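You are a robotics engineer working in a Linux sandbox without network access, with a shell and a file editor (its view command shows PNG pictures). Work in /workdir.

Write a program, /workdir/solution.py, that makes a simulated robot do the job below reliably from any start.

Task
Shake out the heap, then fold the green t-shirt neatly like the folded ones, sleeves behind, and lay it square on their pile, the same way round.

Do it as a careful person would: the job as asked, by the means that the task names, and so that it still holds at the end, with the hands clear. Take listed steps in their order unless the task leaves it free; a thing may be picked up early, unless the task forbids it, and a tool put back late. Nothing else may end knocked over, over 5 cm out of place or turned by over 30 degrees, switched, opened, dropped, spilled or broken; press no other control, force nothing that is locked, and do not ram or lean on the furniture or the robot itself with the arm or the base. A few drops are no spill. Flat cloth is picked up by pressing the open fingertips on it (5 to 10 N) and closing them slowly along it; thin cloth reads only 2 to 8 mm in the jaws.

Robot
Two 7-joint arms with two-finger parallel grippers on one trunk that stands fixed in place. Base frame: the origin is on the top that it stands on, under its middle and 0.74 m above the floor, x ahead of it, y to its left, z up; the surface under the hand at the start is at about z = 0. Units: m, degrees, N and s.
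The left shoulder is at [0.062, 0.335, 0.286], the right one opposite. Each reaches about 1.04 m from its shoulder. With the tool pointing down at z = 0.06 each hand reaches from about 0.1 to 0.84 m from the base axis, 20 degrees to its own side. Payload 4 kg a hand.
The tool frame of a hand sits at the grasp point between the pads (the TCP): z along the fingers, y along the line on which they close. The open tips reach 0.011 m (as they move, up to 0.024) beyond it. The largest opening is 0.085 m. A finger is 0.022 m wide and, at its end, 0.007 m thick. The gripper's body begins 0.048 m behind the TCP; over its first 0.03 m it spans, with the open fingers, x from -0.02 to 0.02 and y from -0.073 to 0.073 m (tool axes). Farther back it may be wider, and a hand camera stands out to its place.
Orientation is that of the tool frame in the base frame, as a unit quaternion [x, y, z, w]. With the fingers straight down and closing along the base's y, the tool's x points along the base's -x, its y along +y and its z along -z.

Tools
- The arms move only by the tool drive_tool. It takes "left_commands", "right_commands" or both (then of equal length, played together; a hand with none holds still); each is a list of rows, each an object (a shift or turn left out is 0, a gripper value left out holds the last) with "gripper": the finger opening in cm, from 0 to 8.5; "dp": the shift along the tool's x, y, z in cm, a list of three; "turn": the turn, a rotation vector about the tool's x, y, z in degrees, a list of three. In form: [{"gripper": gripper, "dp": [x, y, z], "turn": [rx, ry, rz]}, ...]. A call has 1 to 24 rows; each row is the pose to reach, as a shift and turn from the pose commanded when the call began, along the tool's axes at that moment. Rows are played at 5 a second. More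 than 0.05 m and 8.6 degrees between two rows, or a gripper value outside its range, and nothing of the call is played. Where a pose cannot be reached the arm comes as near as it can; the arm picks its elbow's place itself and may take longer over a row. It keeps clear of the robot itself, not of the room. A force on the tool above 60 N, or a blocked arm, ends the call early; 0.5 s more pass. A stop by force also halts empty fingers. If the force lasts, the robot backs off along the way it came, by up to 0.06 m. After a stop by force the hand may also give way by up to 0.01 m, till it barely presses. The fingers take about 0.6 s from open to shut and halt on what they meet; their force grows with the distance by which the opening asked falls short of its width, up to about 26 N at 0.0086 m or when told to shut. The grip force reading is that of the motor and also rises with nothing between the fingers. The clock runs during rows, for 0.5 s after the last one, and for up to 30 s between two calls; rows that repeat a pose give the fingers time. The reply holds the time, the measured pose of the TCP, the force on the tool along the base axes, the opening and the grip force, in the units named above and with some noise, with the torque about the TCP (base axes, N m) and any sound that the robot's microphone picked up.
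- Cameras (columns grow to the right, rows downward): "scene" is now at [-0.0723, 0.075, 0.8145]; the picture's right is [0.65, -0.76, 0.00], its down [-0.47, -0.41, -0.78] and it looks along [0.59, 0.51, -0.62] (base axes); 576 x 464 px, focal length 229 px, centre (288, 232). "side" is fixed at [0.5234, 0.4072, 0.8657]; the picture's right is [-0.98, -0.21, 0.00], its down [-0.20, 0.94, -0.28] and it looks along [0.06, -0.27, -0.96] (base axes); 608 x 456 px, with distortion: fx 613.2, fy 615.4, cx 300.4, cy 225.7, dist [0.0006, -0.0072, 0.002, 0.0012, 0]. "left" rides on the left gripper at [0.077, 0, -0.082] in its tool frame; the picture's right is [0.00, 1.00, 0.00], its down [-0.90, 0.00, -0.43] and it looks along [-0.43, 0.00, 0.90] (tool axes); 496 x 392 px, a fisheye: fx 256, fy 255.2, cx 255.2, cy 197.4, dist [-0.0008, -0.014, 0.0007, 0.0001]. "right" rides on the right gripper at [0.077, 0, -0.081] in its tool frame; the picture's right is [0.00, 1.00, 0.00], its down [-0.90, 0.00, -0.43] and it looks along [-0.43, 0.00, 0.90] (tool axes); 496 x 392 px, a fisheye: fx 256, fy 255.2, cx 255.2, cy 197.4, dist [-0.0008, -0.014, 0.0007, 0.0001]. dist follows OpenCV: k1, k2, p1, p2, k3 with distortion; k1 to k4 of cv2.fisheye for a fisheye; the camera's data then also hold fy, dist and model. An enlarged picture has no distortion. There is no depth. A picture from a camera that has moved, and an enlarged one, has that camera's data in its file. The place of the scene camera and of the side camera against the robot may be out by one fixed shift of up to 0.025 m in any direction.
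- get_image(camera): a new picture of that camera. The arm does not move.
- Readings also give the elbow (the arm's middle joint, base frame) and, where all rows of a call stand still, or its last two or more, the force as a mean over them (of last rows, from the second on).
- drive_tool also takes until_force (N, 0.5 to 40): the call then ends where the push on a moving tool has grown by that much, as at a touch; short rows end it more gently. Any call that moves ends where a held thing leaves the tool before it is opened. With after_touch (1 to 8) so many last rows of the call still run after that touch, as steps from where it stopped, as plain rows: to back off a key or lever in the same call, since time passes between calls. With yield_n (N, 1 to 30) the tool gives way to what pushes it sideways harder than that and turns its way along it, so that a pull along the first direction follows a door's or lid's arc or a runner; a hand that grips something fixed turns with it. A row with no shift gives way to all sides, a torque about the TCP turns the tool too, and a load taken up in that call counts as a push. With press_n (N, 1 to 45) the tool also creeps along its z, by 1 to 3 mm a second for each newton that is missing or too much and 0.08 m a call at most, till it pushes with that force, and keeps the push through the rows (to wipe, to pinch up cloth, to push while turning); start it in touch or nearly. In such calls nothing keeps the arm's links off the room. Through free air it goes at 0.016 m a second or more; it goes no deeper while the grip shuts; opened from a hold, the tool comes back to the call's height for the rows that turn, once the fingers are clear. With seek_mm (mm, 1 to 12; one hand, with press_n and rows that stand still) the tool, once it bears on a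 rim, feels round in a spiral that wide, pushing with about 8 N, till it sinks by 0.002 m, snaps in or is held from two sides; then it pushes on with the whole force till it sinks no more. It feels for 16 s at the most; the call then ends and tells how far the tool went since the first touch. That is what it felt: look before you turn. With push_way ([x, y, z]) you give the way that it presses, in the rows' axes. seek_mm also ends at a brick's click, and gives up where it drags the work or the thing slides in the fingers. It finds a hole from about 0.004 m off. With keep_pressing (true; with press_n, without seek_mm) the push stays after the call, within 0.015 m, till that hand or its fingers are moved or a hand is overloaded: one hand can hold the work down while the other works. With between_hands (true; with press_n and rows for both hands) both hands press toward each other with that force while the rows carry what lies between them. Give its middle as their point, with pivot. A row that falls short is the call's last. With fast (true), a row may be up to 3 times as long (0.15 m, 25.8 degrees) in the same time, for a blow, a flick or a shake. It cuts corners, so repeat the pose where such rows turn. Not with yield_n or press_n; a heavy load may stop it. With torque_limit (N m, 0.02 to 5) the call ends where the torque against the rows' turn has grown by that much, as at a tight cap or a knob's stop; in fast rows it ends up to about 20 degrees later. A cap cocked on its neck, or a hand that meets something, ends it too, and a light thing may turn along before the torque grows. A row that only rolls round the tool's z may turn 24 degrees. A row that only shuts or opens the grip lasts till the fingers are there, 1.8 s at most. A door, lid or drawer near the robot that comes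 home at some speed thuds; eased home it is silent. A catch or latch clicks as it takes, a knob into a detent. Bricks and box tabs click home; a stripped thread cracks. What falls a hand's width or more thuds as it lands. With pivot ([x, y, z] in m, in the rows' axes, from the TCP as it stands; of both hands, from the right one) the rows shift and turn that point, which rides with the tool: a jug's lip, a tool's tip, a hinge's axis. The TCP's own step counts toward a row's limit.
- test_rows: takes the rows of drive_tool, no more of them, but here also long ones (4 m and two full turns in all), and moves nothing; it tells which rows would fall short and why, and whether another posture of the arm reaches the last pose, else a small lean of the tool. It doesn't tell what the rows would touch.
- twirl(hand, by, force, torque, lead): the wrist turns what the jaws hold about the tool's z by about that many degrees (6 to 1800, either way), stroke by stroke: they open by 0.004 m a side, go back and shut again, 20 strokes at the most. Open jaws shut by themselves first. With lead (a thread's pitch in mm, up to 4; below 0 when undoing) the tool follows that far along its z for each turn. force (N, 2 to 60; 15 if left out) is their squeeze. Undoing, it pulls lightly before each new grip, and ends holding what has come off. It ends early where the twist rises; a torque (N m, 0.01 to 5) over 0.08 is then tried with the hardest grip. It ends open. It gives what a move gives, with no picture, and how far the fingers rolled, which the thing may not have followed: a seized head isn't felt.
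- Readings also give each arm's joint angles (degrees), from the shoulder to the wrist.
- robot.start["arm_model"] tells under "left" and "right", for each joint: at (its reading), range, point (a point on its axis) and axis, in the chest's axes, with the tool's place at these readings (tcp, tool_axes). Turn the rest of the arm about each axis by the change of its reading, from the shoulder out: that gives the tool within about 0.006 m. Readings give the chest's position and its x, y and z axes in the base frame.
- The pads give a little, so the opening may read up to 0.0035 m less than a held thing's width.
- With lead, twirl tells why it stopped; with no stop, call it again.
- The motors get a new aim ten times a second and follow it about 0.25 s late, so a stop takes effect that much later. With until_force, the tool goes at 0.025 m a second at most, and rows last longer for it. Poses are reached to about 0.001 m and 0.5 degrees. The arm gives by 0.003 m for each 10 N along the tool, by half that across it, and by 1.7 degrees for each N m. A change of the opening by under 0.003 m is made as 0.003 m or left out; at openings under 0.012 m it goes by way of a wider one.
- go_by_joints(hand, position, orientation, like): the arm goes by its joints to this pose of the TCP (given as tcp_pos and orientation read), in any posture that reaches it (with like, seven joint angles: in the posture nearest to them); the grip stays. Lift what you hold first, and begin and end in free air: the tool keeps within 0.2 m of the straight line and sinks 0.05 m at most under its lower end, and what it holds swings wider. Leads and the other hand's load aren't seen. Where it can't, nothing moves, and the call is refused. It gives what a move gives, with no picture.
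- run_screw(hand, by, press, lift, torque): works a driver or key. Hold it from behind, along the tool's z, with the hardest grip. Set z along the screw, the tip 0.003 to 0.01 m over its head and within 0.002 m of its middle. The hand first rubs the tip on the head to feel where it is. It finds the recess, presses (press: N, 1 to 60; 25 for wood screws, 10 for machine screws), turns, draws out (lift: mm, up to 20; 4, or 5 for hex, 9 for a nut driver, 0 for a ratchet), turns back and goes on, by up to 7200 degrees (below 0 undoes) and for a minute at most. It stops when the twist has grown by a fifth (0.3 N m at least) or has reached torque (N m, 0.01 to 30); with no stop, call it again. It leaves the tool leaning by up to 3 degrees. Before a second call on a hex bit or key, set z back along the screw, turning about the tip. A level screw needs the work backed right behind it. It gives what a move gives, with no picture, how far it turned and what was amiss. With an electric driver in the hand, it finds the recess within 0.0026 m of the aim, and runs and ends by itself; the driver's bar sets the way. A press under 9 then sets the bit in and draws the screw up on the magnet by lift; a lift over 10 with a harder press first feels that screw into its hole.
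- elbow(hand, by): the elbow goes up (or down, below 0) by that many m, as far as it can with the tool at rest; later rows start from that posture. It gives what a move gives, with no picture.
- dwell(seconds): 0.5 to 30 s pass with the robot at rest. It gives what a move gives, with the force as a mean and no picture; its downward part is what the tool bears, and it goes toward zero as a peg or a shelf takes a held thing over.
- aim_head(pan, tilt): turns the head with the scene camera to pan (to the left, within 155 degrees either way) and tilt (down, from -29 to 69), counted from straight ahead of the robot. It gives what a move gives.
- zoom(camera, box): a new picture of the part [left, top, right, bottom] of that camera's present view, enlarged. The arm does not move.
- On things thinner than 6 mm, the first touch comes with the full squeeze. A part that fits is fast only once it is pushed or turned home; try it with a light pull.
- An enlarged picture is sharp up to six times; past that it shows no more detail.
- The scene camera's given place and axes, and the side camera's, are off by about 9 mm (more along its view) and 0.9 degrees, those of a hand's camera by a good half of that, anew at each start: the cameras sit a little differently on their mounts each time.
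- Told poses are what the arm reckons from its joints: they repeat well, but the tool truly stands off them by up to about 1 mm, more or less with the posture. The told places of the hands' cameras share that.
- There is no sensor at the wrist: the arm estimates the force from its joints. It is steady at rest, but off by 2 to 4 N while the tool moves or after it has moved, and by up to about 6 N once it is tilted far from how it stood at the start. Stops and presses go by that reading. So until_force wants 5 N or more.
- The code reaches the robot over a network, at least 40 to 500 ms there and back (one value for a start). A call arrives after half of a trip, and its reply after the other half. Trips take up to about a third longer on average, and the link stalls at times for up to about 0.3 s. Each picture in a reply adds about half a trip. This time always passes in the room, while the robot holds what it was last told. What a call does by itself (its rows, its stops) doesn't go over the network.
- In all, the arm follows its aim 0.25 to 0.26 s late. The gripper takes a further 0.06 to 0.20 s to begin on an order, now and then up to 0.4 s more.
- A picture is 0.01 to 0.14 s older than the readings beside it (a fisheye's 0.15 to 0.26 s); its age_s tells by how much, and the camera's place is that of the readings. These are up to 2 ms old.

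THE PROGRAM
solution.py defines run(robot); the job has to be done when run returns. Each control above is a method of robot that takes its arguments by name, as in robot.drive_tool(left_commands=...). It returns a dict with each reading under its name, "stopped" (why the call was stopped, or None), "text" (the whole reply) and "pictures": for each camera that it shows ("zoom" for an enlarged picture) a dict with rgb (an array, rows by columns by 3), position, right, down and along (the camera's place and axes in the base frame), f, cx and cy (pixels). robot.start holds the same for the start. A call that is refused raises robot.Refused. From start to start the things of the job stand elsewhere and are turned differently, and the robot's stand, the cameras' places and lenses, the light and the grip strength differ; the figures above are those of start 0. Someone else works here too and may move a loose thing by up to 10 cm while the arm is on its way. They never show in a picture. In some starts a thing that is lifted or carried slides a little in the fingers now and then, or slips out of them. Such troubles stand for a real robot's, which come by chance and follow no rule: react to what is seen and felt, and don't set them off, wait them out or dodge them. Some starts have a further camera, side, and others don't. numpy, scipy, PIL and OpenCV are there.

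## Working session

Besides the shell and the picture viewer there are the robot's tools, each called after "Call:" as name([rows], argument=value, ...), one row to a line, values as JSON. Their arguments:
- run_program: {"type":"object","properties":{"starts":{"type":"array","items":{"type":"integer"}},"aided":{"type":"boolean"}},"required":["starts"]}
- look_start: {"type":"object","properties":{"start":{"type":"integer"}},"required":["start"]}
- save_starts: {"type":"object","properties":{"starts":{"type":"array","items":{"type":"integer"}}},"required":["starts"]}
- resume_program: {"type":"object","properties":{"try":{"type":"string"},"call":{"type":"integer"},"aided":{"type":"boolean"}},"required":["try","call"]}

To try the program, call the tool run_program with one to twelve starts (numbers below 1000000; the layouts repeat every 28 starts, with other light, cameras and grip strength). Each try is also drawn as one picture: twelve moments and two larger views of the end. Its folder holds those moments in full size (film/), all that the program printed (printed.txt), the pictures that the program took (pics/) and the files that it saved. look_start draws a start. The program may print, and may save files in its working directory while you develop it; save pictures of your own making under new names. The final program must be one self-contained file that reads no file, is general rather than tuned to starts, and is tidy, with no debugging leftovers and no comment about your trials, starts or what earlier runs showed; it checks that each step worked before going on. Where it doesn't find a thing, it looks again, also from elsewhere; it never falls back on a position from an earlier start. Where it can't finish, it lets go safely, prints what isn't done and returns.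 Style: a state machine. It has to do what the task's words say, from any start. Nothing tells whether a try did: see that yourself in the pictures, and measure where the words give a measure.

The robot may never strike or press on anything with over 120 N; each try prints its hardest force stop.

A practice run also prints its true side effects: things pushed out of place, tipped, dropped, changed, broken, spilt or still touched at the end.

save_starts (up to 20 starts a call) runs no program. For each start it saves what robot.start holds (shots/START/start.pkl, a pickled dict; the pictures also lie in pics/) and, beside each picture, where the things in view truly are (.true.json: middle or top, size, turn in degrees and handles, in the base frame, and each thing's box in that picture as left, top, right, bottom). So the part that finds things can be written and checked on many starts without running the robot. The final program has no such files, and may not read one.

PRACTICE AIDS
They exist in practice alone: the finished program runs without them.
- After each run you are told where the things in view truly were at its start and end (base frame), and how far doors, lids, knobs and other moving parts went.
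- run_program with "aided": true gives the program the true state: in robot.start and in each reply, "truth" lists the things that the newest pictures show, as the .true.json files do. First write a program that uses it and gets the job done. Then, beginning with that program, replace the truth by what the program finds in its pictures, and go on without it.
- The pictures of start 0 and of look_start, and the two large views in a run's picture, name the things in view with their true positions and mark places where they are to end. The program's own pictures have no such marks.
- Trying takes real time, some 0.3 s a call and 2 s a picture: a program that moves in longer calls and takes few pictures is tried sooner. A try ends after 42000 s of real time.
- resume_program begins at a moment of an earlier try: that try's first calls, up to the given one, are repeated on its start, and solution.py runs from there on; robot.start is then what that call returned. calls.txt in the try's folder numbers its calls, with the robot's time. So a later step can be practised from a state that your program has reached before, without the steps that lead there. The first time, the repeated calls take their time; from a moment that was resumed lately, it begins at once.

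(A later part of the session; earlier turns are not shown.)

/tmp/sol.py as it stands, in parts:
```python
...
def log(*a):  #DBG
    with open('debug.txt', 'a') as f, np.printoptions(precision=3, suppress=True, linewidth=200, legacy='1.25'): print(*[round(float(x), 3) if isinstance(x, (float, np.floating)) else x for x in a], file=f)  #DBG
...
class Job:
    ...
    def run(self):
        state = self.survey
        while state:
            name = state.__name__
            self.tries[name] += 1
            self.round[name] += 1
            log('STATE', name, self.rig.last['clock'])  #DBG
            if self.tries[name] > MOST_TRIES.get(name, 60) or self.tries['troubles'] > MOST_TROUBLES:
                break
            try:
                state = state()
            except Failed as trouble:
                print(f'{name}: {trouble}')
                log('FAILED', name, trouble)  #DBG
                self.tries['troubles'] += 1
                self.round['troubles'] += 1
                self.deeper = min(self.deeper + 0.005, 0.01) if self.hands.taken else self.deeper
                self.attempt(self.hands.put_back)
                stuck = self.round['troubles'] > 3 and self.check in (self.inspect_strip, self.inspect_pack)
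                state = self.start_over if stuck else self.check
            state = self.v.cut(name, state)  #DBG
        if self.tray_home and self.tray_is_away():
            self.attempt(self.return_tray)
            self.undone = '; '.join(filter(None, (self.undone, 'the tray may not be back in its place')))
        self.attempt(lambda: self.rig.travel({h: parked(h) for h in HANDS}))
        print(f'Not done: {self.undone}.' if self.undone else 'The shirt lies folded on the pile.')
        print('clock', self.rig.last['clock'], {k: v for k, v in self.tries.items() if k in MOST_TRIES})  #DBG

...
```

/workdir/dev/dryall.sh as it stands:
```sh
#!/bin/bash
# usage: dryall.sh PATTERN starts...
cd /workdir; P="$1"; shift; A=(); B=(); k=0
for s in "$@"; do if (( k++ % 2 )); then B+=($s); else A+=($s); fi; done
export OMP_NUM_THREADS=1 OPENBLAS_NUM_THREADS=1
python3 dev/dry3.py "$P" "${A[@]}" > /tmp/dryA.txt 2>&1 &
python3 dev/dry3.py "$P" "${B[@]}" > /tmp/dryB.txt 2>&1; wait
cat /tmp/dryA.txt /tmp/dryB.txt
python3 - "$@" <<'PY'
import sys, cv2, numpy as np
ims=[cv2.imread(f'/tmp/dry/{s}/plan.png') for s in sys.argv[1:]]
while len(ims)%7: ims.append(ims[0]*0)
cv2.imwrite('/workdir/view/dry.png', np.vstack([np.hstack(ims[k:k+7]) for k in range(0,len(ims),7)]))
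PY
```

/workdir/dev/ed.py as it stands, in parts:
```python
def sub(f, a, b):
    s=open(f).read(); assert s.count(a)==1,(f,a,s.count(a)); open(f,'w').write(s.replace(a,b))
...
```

```bash
cd /workdir && cat src/e_hands.py src/g_dbg.py dev/build.py dev/res.py dev/new.py dev/ed.py
```

```text
from d_plan import *  #CUT
# ---------------------------------------------------------------- Handling cloth

DRAG = 0.04


def shared_out(bites):
    """The hands for one or two bites."""
    if len(bites) == 1:
        return {max(HANDS, key=bites[0].room): bites[0]}
    order = max((bites, bites[::-1]), key=lambda b: pair_room(*b) + 0.1 * arms_apart(b[0].at, b[1].at))
    return dict(zip(HANDS, order))


def headings_for(bites, stations):
    """Wrist headings for the bites that last through the stations (places, turn), the cameras not facing each other."""
    options = {}
    for hand, bite in bites.items():
        options[hand] = []
        for heading in wrap(bite.inward + 90) + np.arange(-360, 361, 180):
            twist = max(abs(heading + turn - bearing(hand, at[hand])) for at, turn in [({hand: bite.at}, 0), *stations])
            gap = bites[OTHER[hand]].at - bite.at if len(bites) > 1 else np.ones(2)
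            options[hand].append((twist + 30 * max(twist - MOST_TWIST, 0), norm(gap) < 0.25 and gap @ unit(heading) > 0, heading))
    best = min(itertools.product(*options.values()), key=lambda c: sum(o[0] for o in c) + 100 * sum(o[1] for o in c) ** 4)
    log('headings', best)  #DBG
    return {h: o[2] for h, o in zip(options, best)}


class Hands:
    """Pinching, folding and letting go of cloth, and sliding the tray."""

    def __init__(self, rig):
        self.rig, self.taken = rig, {}

    def come_down(self, low, above):
        """Bring the hands over these poses and down to a height above them; an idle hand is parked."""
        rig = self.rig
        goals = {h: within_reach(h, low[h][:2], HOVER + 0.01, low[h][3], low[h][4:6]) if h in low else parked(h) for h in HANDS}
        rig.travel({h: goals[h] for h in sorted(HANDS, key=lambda h: (h in low, -rig.off(h, parked(h))))})
        rig.move({h: within_reach(h, p[:2], p[2] + above, p[3], p[4:6], p[6]) for h, p in low.items()})

    def touch_down(self, low):
        for _ in range(2):
            self.rig.feel(low, 12)
            if all(self.rig.pose(h)[2] < p[2] + 0.012 for h, p in low.items()):
                return
        raise Failed('something is in the way of the fingers')

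    def pinch(self, bites, headings, outline):
        """Press the open fingertips on the cloth and close them along it."""
        rig, (leans, room) = self.rig, pinch_leans(bites)
        if room < -0.012:
            raise Failed('the cloth is out of reach')
        low = {h: pose(b.at, b.floor + 0.006 + b.thick + 0.0002 * norm(leans[h]), headings[h], leans[h], b.opening) for h, b in bites.items()}
        log('pinch', low, room)  #DBG
        self.come_down(low, 0.05)
        if not all(outline.still_at(rig.picture(h), b.at) for h, b in bites.items()):
            raise Failed('the shirt has been moved')
        self.touch_down(low)
        self.taken = {h: rig.pose(h) for h in bites}
        stopped = rig.play({h: [p] * 3 + [shifted(p, grip=0.0)] for h, p in self.taken.items()}, press_n=7)
        if stopped:
            raise Failed(stopped)
        self.check_hold()

    def check_hold(self):
        for hand in self.taken:
            if self.rig.opening(hand) < 0.001:
                raise Failed(f'the {hand} hand holds no cloth')

    def let_go(self, way=0.0, sweep=0.0):
        """Open, brush the edge on in the way it travelled, and rise."""
        rig, paths = self.rig, {}
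        for hand in self.taken:
            p = rig.pose(hand)
            paths[hand] = [shifted(p, grip=min(rig.opening(hand) + 0.022, WIDE_OPEN)), shifted(p),
                           *[within_reach(hand, p[:2] + far * unit(way), p[2] + up, p[3], p[4:6])
                             for far, up in ((sweep, 0), (sweep + 0.008, 0.04))]]
        rig.move(paths, 0.1)
        self.taken = {}

    def put_back(self):
        """Lower what the hands still hold to where they took it, and let go."""
        rig = self.rig
        if self.taken:
            now = {h: rig.pose(h) for h in self.taken}
            if any(norm(now[h][:3] - p[:3]) > 0.03 for h, p in self.taken.items()):
                over = {h: within_reach(h, p[:2], p[2] + 0.05, p[3], p[4:6]) for h, p in self.taken.items()}
                rig.play(rig.rows({h: [shifted(now[h], z=max(0.08 - now[h][2], 0)), over[h]] for h in now}, 0.15))
                rig.feel({h: shifted(rig.pose(h), z=p[2] + 0.005 - rig.pose(h)[2]) for h, p in self.taken.items()}, 12)
            self.let_go()

    def fold(self, bites, outline, line, across, heights, sweep, widen=0.0):
        """Turn the held edge over the line through the point `line`, in the direction `across`."""
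        way = unit(across)
        radius = {h: (line - b.grip) @ way for h, b in bites.items()}
        middle = np.mean([b.at for b in bites.values()], 0)
        ends = {h: b.grip + (2 * radius[h] - 0.01 - b.opening / 4) * way + widen * unit(angle_of(b.at - middle))
                for h, b in bites.items()}
        headings, apart = headings_for(bites, [(ends, 0)]), leans_apart(ends)
        self.pinch(bites, headings, outline)
        path = {h: [] for h in bites}
        for share in np.linspace(0, 1, math.ceil(max(6, 3 * max(radius.values()) / 0.034)) + 1)[1:]:
            along, rise = (1 - math.cos(math.pi * share)) / 2, math.sin(math.pi * share)
            for h, b in bites.items():
                z = 0.004 + along * (heights[h] - 0.004) + 0.8 * radius[h] * rise
                lean = along * apart[h] + (1 - along) * self.taken[h][4:6]
                path[h].append(within_reach(h, b.at + along * (ends[h] - b.at), z, headings[h], lean))
        self.rig.move(path, rest=1)
        self.let_go(across, sweep)

    def slide_tray(self, hand, tray, goal):
        """Take the tray by its rim and slide it along the table."""
        rig, turn = self.rig, wrap(goal.up - tray.up)
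        rim = Bite(tray.world((0, TRAY_SIZE[1] / 2 + 0.003)), tray.up + 180, 0.021)
        heading = headings_for({hand: rim}, [({hand: rim_grip(goal)[0]}, turn)])[hand]
        path = []
        for share in np.linspace(0, 1, 9):
            xy, lean = rim_grip(tray.toward(goal, share))
            path.append(pose(xy, 0.005, heading + share * turn, lean))
        self.come_down({hand: shifted(path[0], grip=rim.opening)}, 0.065)
        self.touch_down({hand: path[0]})
        rig.move({hand: [path[0], shifted(path[0], grip=0.0), path[0]]}, 0.05)
        try:
            if rig.opening(hand) < 0.002:
                raise Failed('the fingers missed the rim of the tray')
            stopped = rig.play(rig.rows({hand: path[1:]}, 0.05, rest=1), until_force=20)
            if stopped:
                raise Failed(stopped)
        finally:
            p = rig.pose(hand)
            rig.move({hand: [shifted(p, grip=rim.opening), shifted(p), shifted(p, -0.1 * np.radians(p[4:6]), 0.1)]}, 0.12)


class Carry:
    """Two hands that hold one edge and move as one, to lay the cloth so that they end at y = 0 of the frame `end`.

    Their state is the place and height of their middle, the direction in which they face and their distance.
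    The cloth hangs by `hang` and is drawn along by DRAG once it lies; `sign` is the left hand's side in `end`.
    """

    def __init__(self, hands, bites, outline, end, sign, span, hang, floor=0.0):
        self.hands, self.rig = hands, hands.rig
        self.end, self.sign, self.span, self.hang, self.floor = end, sign, span, hang, floor
        left, right = bites['left'], bites['right']
        self.now = np.array([*(left.at + right.at) / 2, max(left.floor, right.floor), facing(left.at, right.at), norm(left.at - right.at)])
        self.body = unit(left.inward) + unit(right.inward)
        stations = [self.state(0, 0), self.top()]
        headings = headings_for(bites, [(self.places(s), s[3] - self.now[3]) for s in stations])
        self.offset = {h: headings[h] - self.now[3] for h in HANDS}
        hands.pinch(bites, headings, outline)

    def state(self, y, z):
        return np.array([*self.end.world((0, y)), self.floor + z, wrap(self.end.up + 90 + 90 * self.sign), self.span])

    def top(self):
        return self.state(self.hang + DRAG + 0.02, self.hang + 0.04)

    def places(self, state):
        return {h: state[:2] + SIDE[h] * state[4] / 2 * unit(state[3] + 90) for h in HANDS}

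    def poses(self, states, step=0.036):
        path = {h: [] for h in HANDS}
        for state in states:
            change = state - self.now
            count = max(1, math.ceil(max((norm(change[:3]) + abs(change[4]) / 2) / step, abs(change[3]) / 6)))
            for s in np.linspace(self.now, state, count + 1)[1:]:
                places = self.places(s)
                for h, lean in leans_apart(places).items():
                    path[h].append(within_reach(h, places[h], s[2], self.offset[h] + s[3], lean))
            self.now = state
        return path

    def lift(self):
        clear, top = self.now + [0, 0, 0.04, 0, 0], self.top()
        free = self.now + [*(0.15 * self.hang * self.body), 0, 0, 0]
        free += 0.3 * (top - free)
        free[2] = top[2] - 0.03
        self.rig.move(self.poses([clear, free, top]), rest=1)
        self.hands.check_hold()

    def stretch(self, most):
        """Draw the hands apart till the cloth is taut."""
        self.rig.feel({h: path[-1] for h, path in self.poses([np.append(self.now[:4], most)], 1.0).items()}, 5)
        self.hands.check_hold()
        self.span = self.now[4] = norm(self.rig.pose('left')[:2] - self.rig.pose('right')[:2]) - 0.015
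        log('SPAN', self.span)  #DBG

    def shake(self):
        top = self.now
        self.rig.move(self.poses([top - [0, 0, 0.07, 0, 0], top] * 3, 0.1), 0.7, rest=1)
        self.hands.check_hold()

    def draw(self, fold, sweep):
        """Draw the cloth along the table from where its held edge lies."""
        way = [trailed(fold, share * (self.end.origin - fold.origin)) for share in np.linspace(0.2, 1, 5)]
        states = [np.array([*f.origin, 0.02, wrap(f.up), self.span]) for f in way]
        self.rig.move(self.poses([*states, self.state(0, 0.01)], 0.028), rest=1)
        self.hands.let_go(self.end.up + 180, sweep)

    def lay(self, height, sweep=0.0):
        states = [self.state(self.hang + DRAG, self.hang + 0.005), self.state(DRAG, height + 0.008), self.state(0, height)]
        self.rig.move(self.poses(states), rest=1)
        self.hands.let_go(self.end.up + 180, sweep)
from f_job import *  #CUT
FLAT = mirrored([(0.161, 0), (0.161, 0.26), (0.205, 0.243), (0.247, 0.322), (0.132, 0.39), (0.064, 0.424), (0.052, 0.438), (0.03, 0.43), (0, 0.427)][::-1])
MODE = 'full'
class variants:
    def __init__(s, job):
        s.job, s.robot = job, job.rig.robot; s.fake = type(s.robot).__name__ == 'Fake3'
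        m = re.search(r'(\d+)$', os.getcwd()); s.start = int(m.group(1)) if m else 0
    def expect(s, poly, up=None, flip=False, open=False):
        if s.fake: s.robot.expect(poly, up, flip, open)
    def tray(s, goal):
        if s.fake: s.robot.move_tray(goal)
    def again(s): return MODE == 'again' and s.job.tries['stack'] < 2
    def cut(s, name, state): return state
"""python3 dev/build.py [clean] [NAME=value ...]: joins src/ into solution.py"""
import sys, glob, re
clean = 'clean' in sys.argv; out = []
for f in sorted(glob.glob('/workdir/src/?_*.py')):
    if clean and 'dbg' in f: continue
    L = [l for l in open(f).read().split('\n') if not l.endswith('#CUT') and not (clean and l.endswith('#DBG'))]
    out.append('\n'.join(L).strip('\n'))
text = '\n\n\n'.join(out) + '\n'
for a in sys.argv[1:]:
    if '=' in a: k, v = a.split('='); text, n = re.subn(rf'(?m)^{k} = .*$', f'{k} = {v!r}', text); assert n == 1
open(sys.argv[-1] if sys.argv[-1].endswith('.py') and len(sys.argv) > 1 else '/workdir/solution.py', 'w').write(text); compile(text, 'solution', 'exec'); print(text.count('\n'), 'lines')
from new import *
# usage: res.py RUN : one line and one picture for each lay on the pile
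ims=[]
for run in runs(sys.argv[1]):
    s=run.split('start')[-1]; F=files(run); seen=set(); txt=open(run+'/debug.txt').read().split('\n')
    for k,l in enumerate(txt):
        if l.startswith('TRAY'): tray=nums(l)
        if l.startswith('RESULT'):
            n=int(l.split()[-1]); key=l.split('neat')[0].split('err')[0]; t=truth(run,n).get('green t-shirt',{})
            if key in seen and 'all' not in sys.argv: continue
            seen.add(key); print(l[7:].replace('  ',' '),'top',t.get('top_z'))
            up=min((tray[4]+a for a in (0,180)),key=lambda a:abs(wrap(a-angle_of(np.array(t['top_edge_middle'][:2] if 'top_edge_middle' in t else (0,0))-tray[2:4]))))
            ims.append(upright(F[n],tray[2:4],up,0.175,300,0.06,f"{s} #{n} lay{l.split()[3]} top {t.get('top_z')}"))
sheet(ims,6,'/workdir/view/a.jpg')
"""Helpers for runs made by the src/ program."""
import sys; sys.path.insert(0,'/workdir/src')
import json, glob, os, re, numpy as np, cv2
import a_vis; a_vis.log = lambda *a: None
from f_job import *
def calls(run): return [json.loads(l) for l in open(run+'/log.jsonl')]
def files(run):
    L=[d for d in calls(run) if d['name'] in ('zoom','get_image')]
    fs=[f for f in sorted(glob.glob(run+'/pics/*.png')) if not os.path.basename(f).startswith('000')]
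    assert len(fs)==len(L),(len(fs),len(L))
    return {d['n']:f for d,f in zip(L,fs)}
def pic(f):
    j=json.load(open(f[:-4]+'.json')); j['rgb']=cv2.imread(f)[:,:,::-1].copy(); return j
def truth(run,n):
    out={}
    for d in calls(run)[:n]:
        t=d['rep'].get('truth'); t=t.get('things') if isinstance(t,dict) else t
        out.update({x['name']:x for x in t or []})
    return out
def nums(l): return [float(x) for x in re.findall(r'-?\d+\.?\d*(?:e-?\d+)?',l)]
def sheet(ims,cols,out):
    ims=list(ims)
    while len(ims)%cols: ims.append(ims[0]*0)
    cv2.imwrite(out,np.vstack([np.hstack(ims[k:k+cols]) for k in range(0,len(ims),cols)])[:,:,::-1])
def looks(run, key='LOOK'):
    F=files(run)
    return [(tag,int(n),F[int(n)]) for tag,n in re.findall(rf'^{key} (.*?) call (\d+)',open(run+'/debug.txt').read(),re.M)]
def tile(f,W,label,crop=True):
    im=cv2.imread(f)[:,:,::-1].copy()
    if crop:
        b=blobs(green_mask(im))
        if b:
            ys,xs=np.nonzero(b[0]); h=int(max(np.ptp(xs),np.ptp(ys))*0.5*1.12+22); cx,cy=(xs.min()+xs.max())//2,(ys.min()+ys.max())//2
            im=cv2.copyMakeBorder(im,400,400,400,400,cv2.BORDER_CONSTANT)[400+cy-h:400+cy+h,400+cx-h:400+cx+h]
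    k=W/max(im.shape[:2]); im=cv2.resize(im,None,fx=k,fy=k,interpolation=cv2.INTER_AREA if k<1 else cv2.INTER_CUBIC)[:W,:W]
    im=cv2.copyMakeBorder(im,0,W-im.shape[0],0,W-im.shape[1],cv2.BORDER_CONSTANT)
    cv2.putText(im,label,(3,14),0,0.5,(0,0,255),2); return im
def upright(f, c, up, half, W, z, label=''):
    u=(np.arange(W)-W/2)*2*half/W; X,Y=np.meshgrid(u,-u); v=View(pic(f))
    uv=v.pixels(Frame(c,up).world(np.dstack([X,Y])),z).astype(np.float32)
    im=cv2.remap(v.rgb,uv[...,0],uv[...,1],cv2.INTER_CUBIC); cv2.putText(im,label,(3,14),0,0.45,(255,255,255),1,cv2.LINE_AA); return im
def runs(n): return sorted(glob.glob(f'/workdir/runs/{n}_start*'),key=lambda r:int(r.split('start')[-1]))
def sub(f, a, b):
    s=open(f).read(); assert s.count(a)==1,(f,a,s.count(a)); open(f,'w').write(s.replace(a,b))
def cut(f, a, b, new):
    s=open(f).read(); i=s.index(a); j=s.index(b,i) if b else len(s); open(f,'w').write(s[:i]+new+s[j:])
A,B,C,D,E,F,G=['/workdir/src/'+n+'.py' for n in ('a_vis','b_cloth','c_rig','d_plan','e_hands','f_job','g_dbg')]
```

```bash
cd /workdir && python3 - <<'E'
import sys; sys.path.insert(0,'dev')
from ed import *
sub(F,"""            except Failed as trouble:
                print(f'{name}: {trouble}')
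                log('FAILED', name, trouble)  #DBG
""","""            except (Failed, ValueError, IndexError) as trouble:
                print(f'{name}: {trouble}')
                log('FAILED', name, trouble, '' if isinstance(trouble, Failed) else __import__('traceback').format_exc())  #DBG
""")
E
python3 dev/build.py /tmp/sol.py && dev/dryall.sh 'FAILED|Not done|lies folded|!!!|PLAN stack' 7 11 24 10 2>&1 | cut -c1-220 | tail -40
```

```text
1625 lines
== start 7
The shirt lies folded on the pile.
clock 320.6 {'survey': 1, 'shake_out': 1, 'spread': 1, 'fold_side': 2, 'fold_hem': 1, 'draw_pack': 1, 'fetch_tray': 1, 'stack': 1, 'return_tray': 1}
cpu 29.2 
PLAN stack 0.065 pack [ 0.03  -0.052  8.676] tray [   0.47    0.12  163.2  -110.  ] room 0.021 0.075 12.0
PLAN stack 0.092 pack None tray [   0.47    0.12  163.2  -110.  ] room 0.021 0.074 12.0
PLAN stack 0.126 pack None tray None room 0.021 0.074 12.0
== start 24
The shirt lies folded on the pile.
clock 435.6 {'survey': 1, 'fetch': 1, 'shake_out': 1, 'spread': 3, 'fold_side': 2, 'fold_hem': 1, 'draw_pack': 1, 'fetch_tray': 1, 'stack': 1, 'return_tray': 1}
cpu 40.8 
!!! APART -0.007 [0.42, -0.12, 0.02] [0.14, -0.01, 0.02] STATE spread 181.6
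PLAN stack 0.048 pack [ 0.078 -0.29  12.417] tray [   0.365    0.255 -106.8    -60.   ] room 0.019 0.169 15.957
PLAN stack 0.082 pack None tray [   0.365    0.255 -106.8    -60.   ] room 0.019 0.169 15.957
PLAN stack 0.118 pack None tray None room 0.019 0.169 15.959
== start 11
The shirt lies folded on the pile.
clock 352.9 {'survey': 1, 'fetch': 1, 'shake_out': 1, 'spread': 1, 'fold_side': 2, 'fold_hem': 1, 'draw_pack': 1, 'fetch_tray': 1, 'stack': 1, 'return_tray': 1}
cpu 33.0 
PLAN stack 0.043 pack [ 0.078 -0.29  12.417] tray [   0.38    0.27 -111.6   -60.  ] room 0.016 0.162 18.091
PLAN stack 0.077 pack None tray [   0.38    0.27 -111.6   -60.  ] room 0.016 0.162 18.091
PLAN stack 0.114 pack None tray None room 0.017 0.163 18.028
== start 10
The shirt lies folded on the pile.
clock 315.8 {'survey': 1, 'shake_out': 1, 'spread': 1, 'fold_side': 2, 'fold_hem': 1, 'draw_pack': 1, 'fetch_tray': 1, 'stack': 1, 'return_tray': 1}
cpu 25.7 
PLAN stack 0.053 pack [ 0.   -0.26  0.  ] tray [   0.365    0.255 -105.6    -70.   ] room 0.02 0.172 15.773
PLAN stack 0.089 pack None tray [   0.335    0.24  -105.6    -70.   ] room 0.016 0.169 13.582
PLAN stack 0.123 pack None tray None room 0.016 0.169 13.527
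```

```bash
cd /workdir && python3 dev/build.py && grep -n "^MODE" solution.py && cp -r src /tmp/src_014
```

```text
1625 lines
1615:MODE = 'full'
```

Call:
run_program(starts=[84,85,91,94,100,102,104,105,106,107,108,111])

```text
start 84: the program ran to its end; ended at 1083 s after 336 calls; force stops 0; side effects: none; picture: runs/014_start84/film.png
truly, at the start (base frame, m): green t-shirt middle [0.623, 0.316, 0.032], its own corners (two of the hem, then the upper outer ends) [[0.69, 0.359, 0.001], [0.63, 0.316, 0.001], [0.531, 0.377, 0.001], [0.709, 0.276, 0.001]], the middle of its top edge [0.539, 0.294, 0.005], 21% lying open; folded yellow t-shirt middle [0.403, 0.537, 0.037], turned -129.0 degrees; folded red t-shirt middle [0.408, 0.542, 0.016], turned -131.0 degrees; laundry tray middle [0.402, 0.541, 0.007], turned -130.0 degrees
truly, at the end (base frame, m): green t-shirt middle [0.389, 0.544, 0.062], its own corners (two of the hem, then the upper outer ends) [[0.465, 0.529, 0.049], [0.394, 0.457, 0.056], [0.445, 0.56, 0.063], [0.442, 0.516, 0.056]], the middle of its top edge [0.497, 0.466, 0.048], 29% lying open; folded yellow t-shirt middle [0.4, 0.533, 0.037], turned -129.0 degrees; folded red t-shirt middle [0.405, 0.538, 0.016], turned -132.0 degrees; laundry tray middle [0.4, 0.537, 0.007], turned -130.0 degrees
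truly, parts that move: brown carton left top flap turns from 90 (shut) to 0 (open) degrees: 0 at the start, 0 to 0 on the way, 0 at the end; brown carton front top flap turns from 90 (shut) to 0 (open) degrees: 0 at the start, 0 to 0 on the way, 0 at the end; brown carton back top flap turns from 90 (shut) to 0 (open) degrees: 0 at the start, 0 to 0 on the way, 0 at the end
The shirt lies folded on the pile.
clock 1083.2 {'survey': 1, 'fetch': 3, 'shake_out': 7, 'spread': 3, 'fold_side': 2, 'fold_hem': 1, 'draw_pack': 1, 'fetch_tray': 1, 'stack': 1, 'return_tray': 1}

start 85: the program ran to its end; ended at 409 s after 138 calls; force stops 0; side effects: none; picture: runs/014_start85/film.png
truly, at the start (base frame, m): green t-shirt middle [0.482, -0.464, 0.032], its own corners (two of the hem, then the upper outer ends) [[0.534, -0.524, 0.001], [0.483, -0.471, 0.001], [0.531, -0.365, 0.001], [0.454, -0.554, 0.001]], the middle of its top edge [0.449, -0.383, 0.005], 20% lying open
truly, at the end (base frame, m): green t-shirt middle [0.685, -0.263, 0.06], its own corners (two of the hem, then the upper outer ends) [[0.717, -0.364, 0.057], [0.603, -0.28, 0.055], [0.696, -0.338, 0.055], [0.641, -0.303, 0.073]], the middle of its top edge [0.59, -0.363, 0.045], 33% lying open; folded yellow t-shirt middle [0.676, -0.278, 0.037], turned 138.0 degrees
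The shirt lies folded on the pile.
clock 408.8 {'survey': 1, 'shake_out': 1, 'spread': 1, 'fold_side': 2, 'fold_hem': 1, 'fetch_tray': 1, 'stack': 1, 'return_tray': 1}

start 91: the program ran to its end; ended at 1037 s after 404 calls; force stops 0; side effects: none; picture: runs/014_start91/film.png
truly, at the start (base frame, m): green t-shirt middle [0.595, -0.12, 0.032], its own corners (two of the hem, then the upper outer ends) [[0.673, -0.106, 0.001], [0.602, -0.123, 0.001], [0.534, -0.028, 0.001], [0.659, -0.19, 0.001]], the middle of its top edge [0.509, -0.108, 0.005], 21% lying open; folded yellow t-shirt middle [0.55, 0.201, 0.037], turned -177.0 degrees; folded red t-shirt middle [0.554, 0.201, 0.016], turned -180.0 degrees; laundry tray middle [0.553, 0.204, 0.007], turned -178.0 degrees
truly, at the end (base frame, m): green t-shirt middle [0.555, 0.207, 0.058], its own corners (two of the hem, then the upper outer ends) [[0.624, 0.162, 0.055], [0.483, 0.158, 0.053], [0.517, 0.146, 0.05], [0.546, 0.142, 0.049]], the middle of its top edge [0.57, 0.079, 0.026], 34% lying open
truly, parts that move: brown carton back top flap turns from 90 (shut) to 0 (open) degrees: 0 at the start, 0 to 0 on the way, 0 at the end; brown carton front top flap turns from 90 (shut) to 0 (open) degrees: 0 at the start, 0 to 0 on the way, 0 at the end; brown carton left top flap turns from 90 (shut) to 0 (open) degrees: 0 at the start, 0 to 0 on the way, 0 at the end
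fold_side: the right hand holds no cloth
fold_side: the right hand holds no cloth
fold_side: the right hand holds no cloth
fold_side: the right hand holds no cloth
spread: the right arm fell short
spread: the right arm fell short
spread: the right arm fell short
fetch: the right hand holds no cloth
fetch: the left hand holds no cloth
fetch: the right hand holds no cloth
fetch: the right hand holds no cloth
fetch: the right hand holds no cloth
fetch: the right hand holds no cloth
fetch: the right hand holds no cloth
fetch: the right hand holds no cloth
Not done: the shirt is not folded and not on the pile; the tray may not be back in its place.
clock 1037.3 {'survey': 1, 'shake_out': 2, 'spread': 8, 'fold_side': 7, 'fold_hem': 1, 'fetch_tray': 1, 'stack': 1, 'fetch': 9}

start 94: the program ran to its end; ended at 825 s after 240 calls; force stops 0; side effects: none; picture: runs/014_start94/film.png
truly, at the start (base frame, m): green t-shirt middle [0.544, 0.27, 0.032], its own corners (two of the hem, then the upper outer ends) [[0.589, 0.334, 0.001], [0.55, 0.273, 0.001], [0.435, 0.293, 0.001], [0.638, 0.265, 0.001]], the middle of its top edge [0.474, 0.218, 0.005], 20% lying open; folded yellow t-shirt middle [0.323, 0.453, 0.037], turned -126.0 degrees; folded red t-shirt middle [0.329, 0.46, 0.016], turned -129.0 degrees; laundry tray middle [0.323, 0.457, 0.007], turned -128.0 degrees
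truly, at the end (base frame, m): green t-shirt middle [0.309, 0.464, 0.06], its own corners (two of the hem, then the upper outer ends) [[0.412, 0.471, 0.052], [0.311, 0.355, 0.054], [0.346, 0.457, 0.059], [0.322, 0.396, 0.062]], the middle of its top edge [0.417, 0.394, 0.049], 32% lying open; folded yellow t-shirt middle [0.325, 0.455, 0.037], turned -127.0 degrees; folded red t-shirt middle [0.331, 0.461, 0.016], turned -129.0 degrees; laundry tray middle [0.325, 0.459, 0.007], turned -128.0 degrees
truly, parts that move: brown carton left top flap turns from 90 (shut) to 0 (open) degrees: 0 at the start, 0 to 0 on the way, 0 at the end; brown carton front top flap turns from 90 (shut) to 0 (open) degrees: 0 at the start, 0 to 0 on the way, 0 at the end; brown carton back top flap turns from 90 (shut) to 0 (open) degrees: 0 at the start, 0 to 0 on the way, 0 at the end
The shirt lies folded on the pile.
clock 825.3 {'survey': 1, 'fetch': 1, 'shake_out': 1, 'spread': 5, 'fold_side': 2, 'fold_hem': 1, 'draw_pack': 1, 'fetch_tray': 1, 'stack': 1, 'return_tray': 1}

start 100: the program ran to its end; ended at 1643 s after 655 calls; force stops 0; side effects: tee tray was pushed out of place; picture: runs/014_start100/film.png
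truly, at the start (base frame, m): green t-shirt middle [0.408, -0.447, 0.032], its own corners (two of the hem, then the upper outer ends) [[0.477, -0.486, 0.001], [0.412, -0.454, 0.001], [0.42, -0.338, 0.001], [0.413, -0.542, 0.001]], the middle of its top edge [0.35, -0.383, 0.005], 20% lying open; folded yellow t-shirt middle [0.609, -0.194, 0.037], turned 141.0 degrees; folded red t-shirt middle [0.613, -0.198, 0.016], turned 138.0 degrees; laundry tray middle [0.613, -0.193, 0.007], turned 139.0 degrees
truly, at the end (base frame, m): green t-shirt middle [0.666, -0.106, 0.056], its own corners (two of the hem, then the upper outer ends) [[0.611, -0.199, 0.052], [0.597, -0.055, 0.063], [0.619, -0.107, 0.075], [0.627, -0.097, 0.071]], the middle of its top edge [0.542, -0.142, 0.049], 31% lying open
inspect_stack: the tray is not in sight
inspect_stack: the tray is not in sight
inspect_stack: the tray is not in sight
inspect_stack: the tray is not in sight
inspect_stack: the tray is not in sight
inspect_stack: the tray is not in sight
inspect_stack: the tray is not in sight
inspect_stack: the tray is not in sight
inspect_stack: the tray is not in sight
inspect_stack: the tray is not in sight
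inspect_stack: the tray is not in sight
inspect_stack: the tray is not in sight
inspect_stack: the tray is not in sight
inspect_stack: the tray is not in sight
inspect_stack: the tray is not in sight
inspect_stack: the tray is not in sight
inspect_stack: the tray is not in sight
something is in the way of the fingers
Not done: the shirt does not lie neatly on the pile; the tray may not be back in its place.
clock 1642.7 {'survey': 1, 'shake_out': 1, 'spread': 1, 'fold_side': 2, 'fold_hem': 1, 'draw_pack': 1, 'fetch_tray': 2, 'stack': 1}

start 102: the program ran to its end; ended at 385 s after 146 calls; force stops 0; side effects: none; picture: runs/014_start102/film.png
truly, at the start (base frame, m): green t-shirt middle [0.594, -0.118, 0.032], its own corners (two of the hem, then the upper outer ends) [[0.671, -0.099, 0.001], [0.601, -0.121, 0.001], [0.526, -0.031, 0.001], [0.663, -0.183, 0.001]], the middle of its top edge [0.507, -0.113, 0.005], 21% lying open; folded yellow t-shirt middle [0.545, 0.173, 0.037], turned -174.0 degrees; folded red t-shirt middle [0.551, 0.172, 0.016], turned -177.0 degrees; laundry tray middle [0.548, 0.176, 0.007], turned -176.0 degrees
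truly, at the end (base frame, m): green t-shirt middle [0.547, 0.187, 0.062], its own corners (two of the hem, then the upper outer ends) [[0.607, 0.134, 0.049], [0.501, 0.113, 0.056], [0.57, 0.153, 0.075], [0.531, 0.164, 0.055]], the middle of its top edge [0.562, 0.055, 0.048], 31% lying open
The shirt lies folded on the pile.
clock 385.0 {'survey': 1, 'shake_out': 1, 'spread': 1, 'fold_side': 2, 'fold_hem': 1, 'fetch_tray': 2, 'stack': 1, 'return_tray': 1}

start 104: the program ran to its end; ended at 578 s after 182 calls; force stops 0; side effects: none; picture: runs/014_start104/film.png
truly, at the start (base frame, m): green t-shirt middle [0.488, 0.324, 0.032], its own corners (two of the hem, then the upper outer ends) [[0.527, 0.393, 0.001], [0.494, 0.328, 0.001], [0.378, 0.336, 0.001], [0.582, 0.329, 0.001]], the middle of its top edge [0.424, 0.266, 0.005], 20% lying open; folded yellow t-shirt middle [0.27, 0.533, 0.037], turned -135.0 degrees; folded red t-shirt middle [0.27, 0.536, 0.016], turned -138.0 degrees; laundry tray middle [0.27, 0.537, 0.007], turned -136.0 degrees
truly, at the end (base frame, m): green t-shirt middle [0.262, 0.535, 0.062], its own corners (two of the hem, then the upper outer ends) [[0.376, 0.552, 0.048], [0.246, 0.433, 0.053], [0.286, 0.525, 0.063], [0.314, 0.523, 0.054]], the middle of its top edge [0.351, 0.438, 0.04], 32% lying open; folded yellow t-shirt middle [0.269, 0.527, 0.037], turned -136.0 degrees; folded red t-shirt middle [0.269, 0.529, 0.016], turned -138.0 degrees; laundry tray middle [0.269, 0.531, 0.007], turned -137.0 degrees
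truly, parts that move: brown carton left top flap turns from 90 (shut) to 0 (open) degrees: 0 at the start, 0 to 0 on the way, 0 at the end; brown carton front top flap turns from 90 (shut) to 0 (open) degrees: 0 at the start, 0 to 0 on the way, 0 at the end; brown carton back top flap turns from 90 (shut) to 0 (open) degrees: 0 at the start, 0 to 0 on the way, 0 at the end
The shirt lies folded on the pile.
clock 577.7 {'survey': 1, 'fetch': 1, 'shake_out': 1, 'spread': 2, 'fold_side': 2, 'fold_hem': 1, 'draw_pack': 1, 'fetch_tray': 1, 'stack': 1, 'return_tray': 1}

start 105: the program ran to its end; ended at 428 s after 135 calls; force stops 0; side effects: none; picture: runs/014_start105/film.png
truly, at the start (base frame, m): green t-shirt middle [0.554, -0.153, 0.032], its own corners (two of the hem, then the upper outer ends) [[0.632, -0.138, 0.001], [0.561, -0.155, 0.001], [0.493, -0.061, 0.001], [0.619, -0.222, 0.001]], the middle of its top edge [0.468, -0.141, 0.005], 21% lying open; folded yellow t-shirt middle [0.564, 0.173, 0.037], turned -174.0 degrees; folded red t-shirt middle [0.571, 0.172, 0.016], turned -176.0 degrees; laundry tray middle [0.567, 0.176, 0.007], turned -175.0 degrees
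truly, at the end (base frame, m): green t-shirt middle [0.567, 0.184, 0.06], its own corners (two of the hem, then the upper outer ends) [[0.62, 0.117, 0.053], [0.503, 0.127, 0.064], [0.592, 0.141, 0.065], [0.531, 0.127, 0.055]], the middle of its top edge [0.594, 0.053, 0.044], 31% lying open
The shirt lies folded on the pile.
clock 428.0 {'survey': 1, 'shake_out': 1, 'spread': 1, 'fold_side': 2, 'fold_hem': 1, 'fetch_tray': 1, 'stack': 1, 'return_tray': 1}

start 106: the program ran to its end; ended at 1103 s after 328 calls; force stops 0; side effects: none; picture: runs/014_start106/film.png
truly, at the start (base frame, m): green t-shirt middle [0.471, 0.305, 0.032], its own corners (two of the hem, then the upper outer ends) [[0.512, 0.373, 0.001], [0.478, 0.308, 0.001], [0.362, 0.32, 0.001], [0.566, 0.307, 0.001]], the middle of its top edge [0.405, 0.248, 0.005], 21% lying open; folded yellow t-shirt middle [0.188, 0.524, 0.037], turned -128.0 degrees; folded red t-shirt middle [0.193, 0.529, 0.016], turned -130.0 degrees; laundry tray middle [0.187, 0.528, 0.007], turned -129.0 degrees
truly, at the end (base frame, m): green t-shirt middle [0.338, 0.095, 0.018], its own corners (two of the hem, then the upper outer ends) [[0.335, 0.017, 0.002], [0.223, 0.022, 0.022], [0.445, 0.029, 0.003], [0.398, 0.104, 0.018]], the middle of its top edge [0.461, 0.191, 0.002], 29% lying open; folded yellow t-shirt middle [0.188, 0.524, 0.037], turned -128.0 degrees; folded red t-shirt middle [0.194, 0.529, 0.016], turned -131.0 degrees; laundry tray middle [0.188, 0.528, 0.007], turned -129.0 degrees
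truly, parts that move: brown carton left top flap turns from 90 (shut) to 0 (open) degrees: 0 at the start, 0 to 0 on the way, 0 at the end; brown carton front top flap turns from 90 (shut) to 0 (open) degrees: 0 at the start, 0 to 0 on the way, 0 at the end; brown carton back top flap turns from 90 (shut) to 0 (open) degrees: 0 at the start, 0 to 0 on the way, 0 at the end
shake_out: stopped in row 6 (right hand): the held thing left the tool; the commanded pose is now the measured one
shake_out: the right hand holds no cloth
shake_out: the left arm fell short
shake_out: the left arm fell short
shake_out: the left arm fell short
shake_out: the left arm fell short
the left arm fell short
shake_out: the left arm fell short
shake_out: the left arm fell short
shake_out: the left arm fell short
Not done: the shirt is not folded and not on the pile.
clock 1102.8 {'survey': 1, 'shake_out': 11, 'spread': 1, 'fold_side': 3, 'fold_hem': 1, 'draw_pack': 1, 'fetch_tray': 1, 'return_tray': 2, 'fetch': 1}

start 107: the program ran to its end; ended at 625 s after 207 calls; force stops 0; side effects: none; picture: runs/014_start107/film.png
truly, at the start (base frame, m): green t-shirt middle [0.546, 0.298, 0.032], its own corners (two of the hem, then the upper outer ends) [[0.574, 0.372, 0.001], [0.552, 0.302, 0.001], [0.436, 0.293, 0.001], [0.639, 0.316, 0.001]], the middle of its top edge [0.491, 0.23, 0.005], 21% lying open; folded yellow t-shirt middle [0.271, 0.511, 0.037], turned -132.0 degrees; folded red t-shirt middle [0.274, 0.515, 0.016], turned -134.0 degrees; laundry tray middle [0.271, 0.515, 0.007], turned -133.0 degrees
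truly, at the end (base frame, m): green t-shirt middle [0.264, 0.525, 0.061], its own corners (two of the hem, then the upper outer ends) [[0.342, 0.522, 0.05], [0.261, 0.433, 0.06], [0.33, 0.528, 0.062], [0.32, 0.513, 0.07]], the middle of its top edge [0.371, 0.446, 0.047], 30% lying open; folded yellow t-shirt middle [0.27, 0.507, 0.037], turned -133.0 degrees; folded red t-shirt middle [0.272, 0.511, 0.016], turned -135.0 degrees; laundry tray middle [0.27, 0.511, 0.007], turned -134.0 degrees
truly, parts that move: brown carton left top flap turns from 90 (shut) to 0 (open) degrees: 0 at the start, 0 to 0 on the way, 0 at the end; brown carton front top flap turns from 90 (shut) to 0 (open) degrees: 0 at the start, 0 to 0 on the way, 0 at the end; brown carton back top flap turns from 90 (shut) to 0 (open) degrees: 0 at the start, 0 to 0 on the way, 0 at the end
The shirt lies folded on the pile.
clock 624.8 {'survey': 1, 'fetch': 1, 'shake_out': 1, 'spread': 3, 'fold_side': 2, 'fold_hem': 1, 'draw_pack': 1, 'fetch_tray': 1, 'stack': 1, 'return_tray': 1}

start 108: the program ran to its end; ended at 784 s after 234 calls; force stops 0; side effects: none; picture: runs/014_start108/film.png
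truly, at the start (base frame, m): green t-shirt middle [0.642, 0.404, 0.032], its own corners (two of the hem, then the upper outer ends) [[0.669, 0.479, 0.001], [0.648, 0.409, 0.001], [0.531, 0.398, 0.001], [0.734, 0.425, 0.001]], the middle of its top edge [0.588, 0.336, 0.005], 21% lying open; folded yellow t-shirt middle [0.424, 0.598, 0.037], turned -137.0 degrees; folded red t-shirt middle [0.424, 0.6, 0.016], turned -139.0 degrees; laundry tray middle [0.424, 0.602, 0.007], turned -138.0 degrees
truly, at the end (base frame, m): green t-shirt middle [0.421, 0.61, 0.06], its own corners (two of the hem, then the upper outer ends) [[0.522, 0.612, 0.051], [0.417, 0.51, 0.053], [0.477, 0.607, 0.053], [0.436, 0.537, 0.062]], the middle of its top edge [0.521, 0.524, 0.047], 32% lying open; folded yellow t-shirt middle [0.423, 0.595, 0.037], turned -137.0 degrees; folded red t-shirt middle [0.423, 0.597, 0.016], turned -139.0 degrees; laundry tray middle [0.423, 0.599, 0.007], turned -138.0 degrees
truly, parts that move: brown carton left top flap turns from 90 (shut) to 0 (open) degrees: 0 at the start, 0 to 0 on the way, 0 at the end; brown carton front top flap turns from 90 (shut) to 0 (open) degrees: 0 at the start, 0 to 0 on the way, 0 at the end; brown carton back top flap turns from 90 (shut) to 0 (open) degrees: 0 at the start, 0 to 0 on the way, 0 at the end
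The shirt lies folded on the pile.
clock 783.8 {'survey': 1, 'fetch': 1, 'shake_out': 3, 'spread': 3, 'fold_side': 2, 'fold_hem': 1, 'draw_pack': 1, 'fetch_tray': 1, 'stack': 1, 'return_tray': 1}

start 111: the program ran to its end; ended at 474 s after 159 calls; force stops 0; side effects: none; picture: runs/014_start111/film.png
truly, at the start (base frame, m): green t-shirt middle [0.433, -0.469, 0.032], its own corners (two of the hem, then the upper outer ends) [[0.474, -0.536, 0.001], [0.433, -0.476, 0.001], [0.497, -0.379, 0.001], [0.391, -0.553, 0.001]], the middle of its top edge [0.414, -0.384, 0.005], 21% lying open; folded yellow t-shirt middle [0.632, -0.235, 0.037], turned 133.0 degrees
truly, at the end (base frame, m): green t-shirt middle [0.644, -0.227, 0.06], its own corners (two of the hem, then the upper outer ends) [[0.638, -0.295, 0.052], [0.577, -0.209, 0.06], [0.595, -0.269, 0.073], [0.604, -0.251, 0.051]], the middle of its top edge [0.546, -0.326, 0.037], 32% lying open
The shirt lies folded on the pile.
clock 474.0 {'survey': 1, 'shake_out': 1, 'spread': 1, 'fold_side': 2, 'fold_hem': 1, 'draw_pack': 1, 'fetch_tray': 1, 'stack': 1, 'return_tray': 1}
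```

```bash
cd /workdir && ls runs | grep ^014 && python3 dev/res.py 014 | cut -c1-200
```

```text
014_start100
014_start102
014_start104
014_start105
014_start106
014_start107
014_start108
014_start111
014_start84
014_start85
014_start91
014_start94
84 lay 1 err [ 0.001 0.006 -2.618] size 0.18 0.24 stray 0.006 neck 0.012 mark 3.847 beyond [0.01 0.017] shapely True call 324 top None
85 lay 1 err [0.003 0.002 0.459] size 0.205 0.251 stray 0.006 neck 0.008 mark 2.399 beyond [0.013 0.014] shapely True call 128 top None
91 lay 1 err [-0.003 0.001 0.951] size 0.206 0.255 stray 0.01 neck 0.01 mark 2.957 beyond [0.014 0.016] shapely False call 295 top None
94 lay 1 err [-0.  -0.001 -0.076] size 0.202 0.242 stray 0.007 neck 0.005 mark 3.482 beyond [0.007 0.008] shapely True call 228 top None
102 lay 1 err [-0.003 0.002 0.884] size 0.198 0.239 stray 0.004 neck 0.001 mark 3.8 beyond [0.009 0.01 ] shapely True call 135 top None
104 lay 1 err [-0.002 0.004 2.041] size 0.187 0.243 stray 0.012 neck 0.009 mark 3.785 beyond [0.006 0.016] shapely True call 171 top None
105 lay 1 err [-0.004 0.007 2.069] size 0.191 0.246 stray 0.004 neck 0.011 mark 3.401 beyond [0.009 0.02 ] shapely True call 124 top None
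107 lay 1 err [-0.009 0.001 3.049] size 0.176 0.247 stray 0.013 neck 0.006 mark 3.143 beyond [0.02 0.016] shapely True call 196 top None
108 lay 1 err [-0.009 0.004 3.446] size 0.191 0.243 stray 0.003 neck 0.002 mark 3.541 beyond [0.017 0.018] shapely True call 223 top None
111 lay 1 err [-0.005 0.   1.98 ] size 0.19 0.251 stray 0.008 neck 0.001 mark 4.165 beyond [0.009 0.015] shapely True call 148 top None
```

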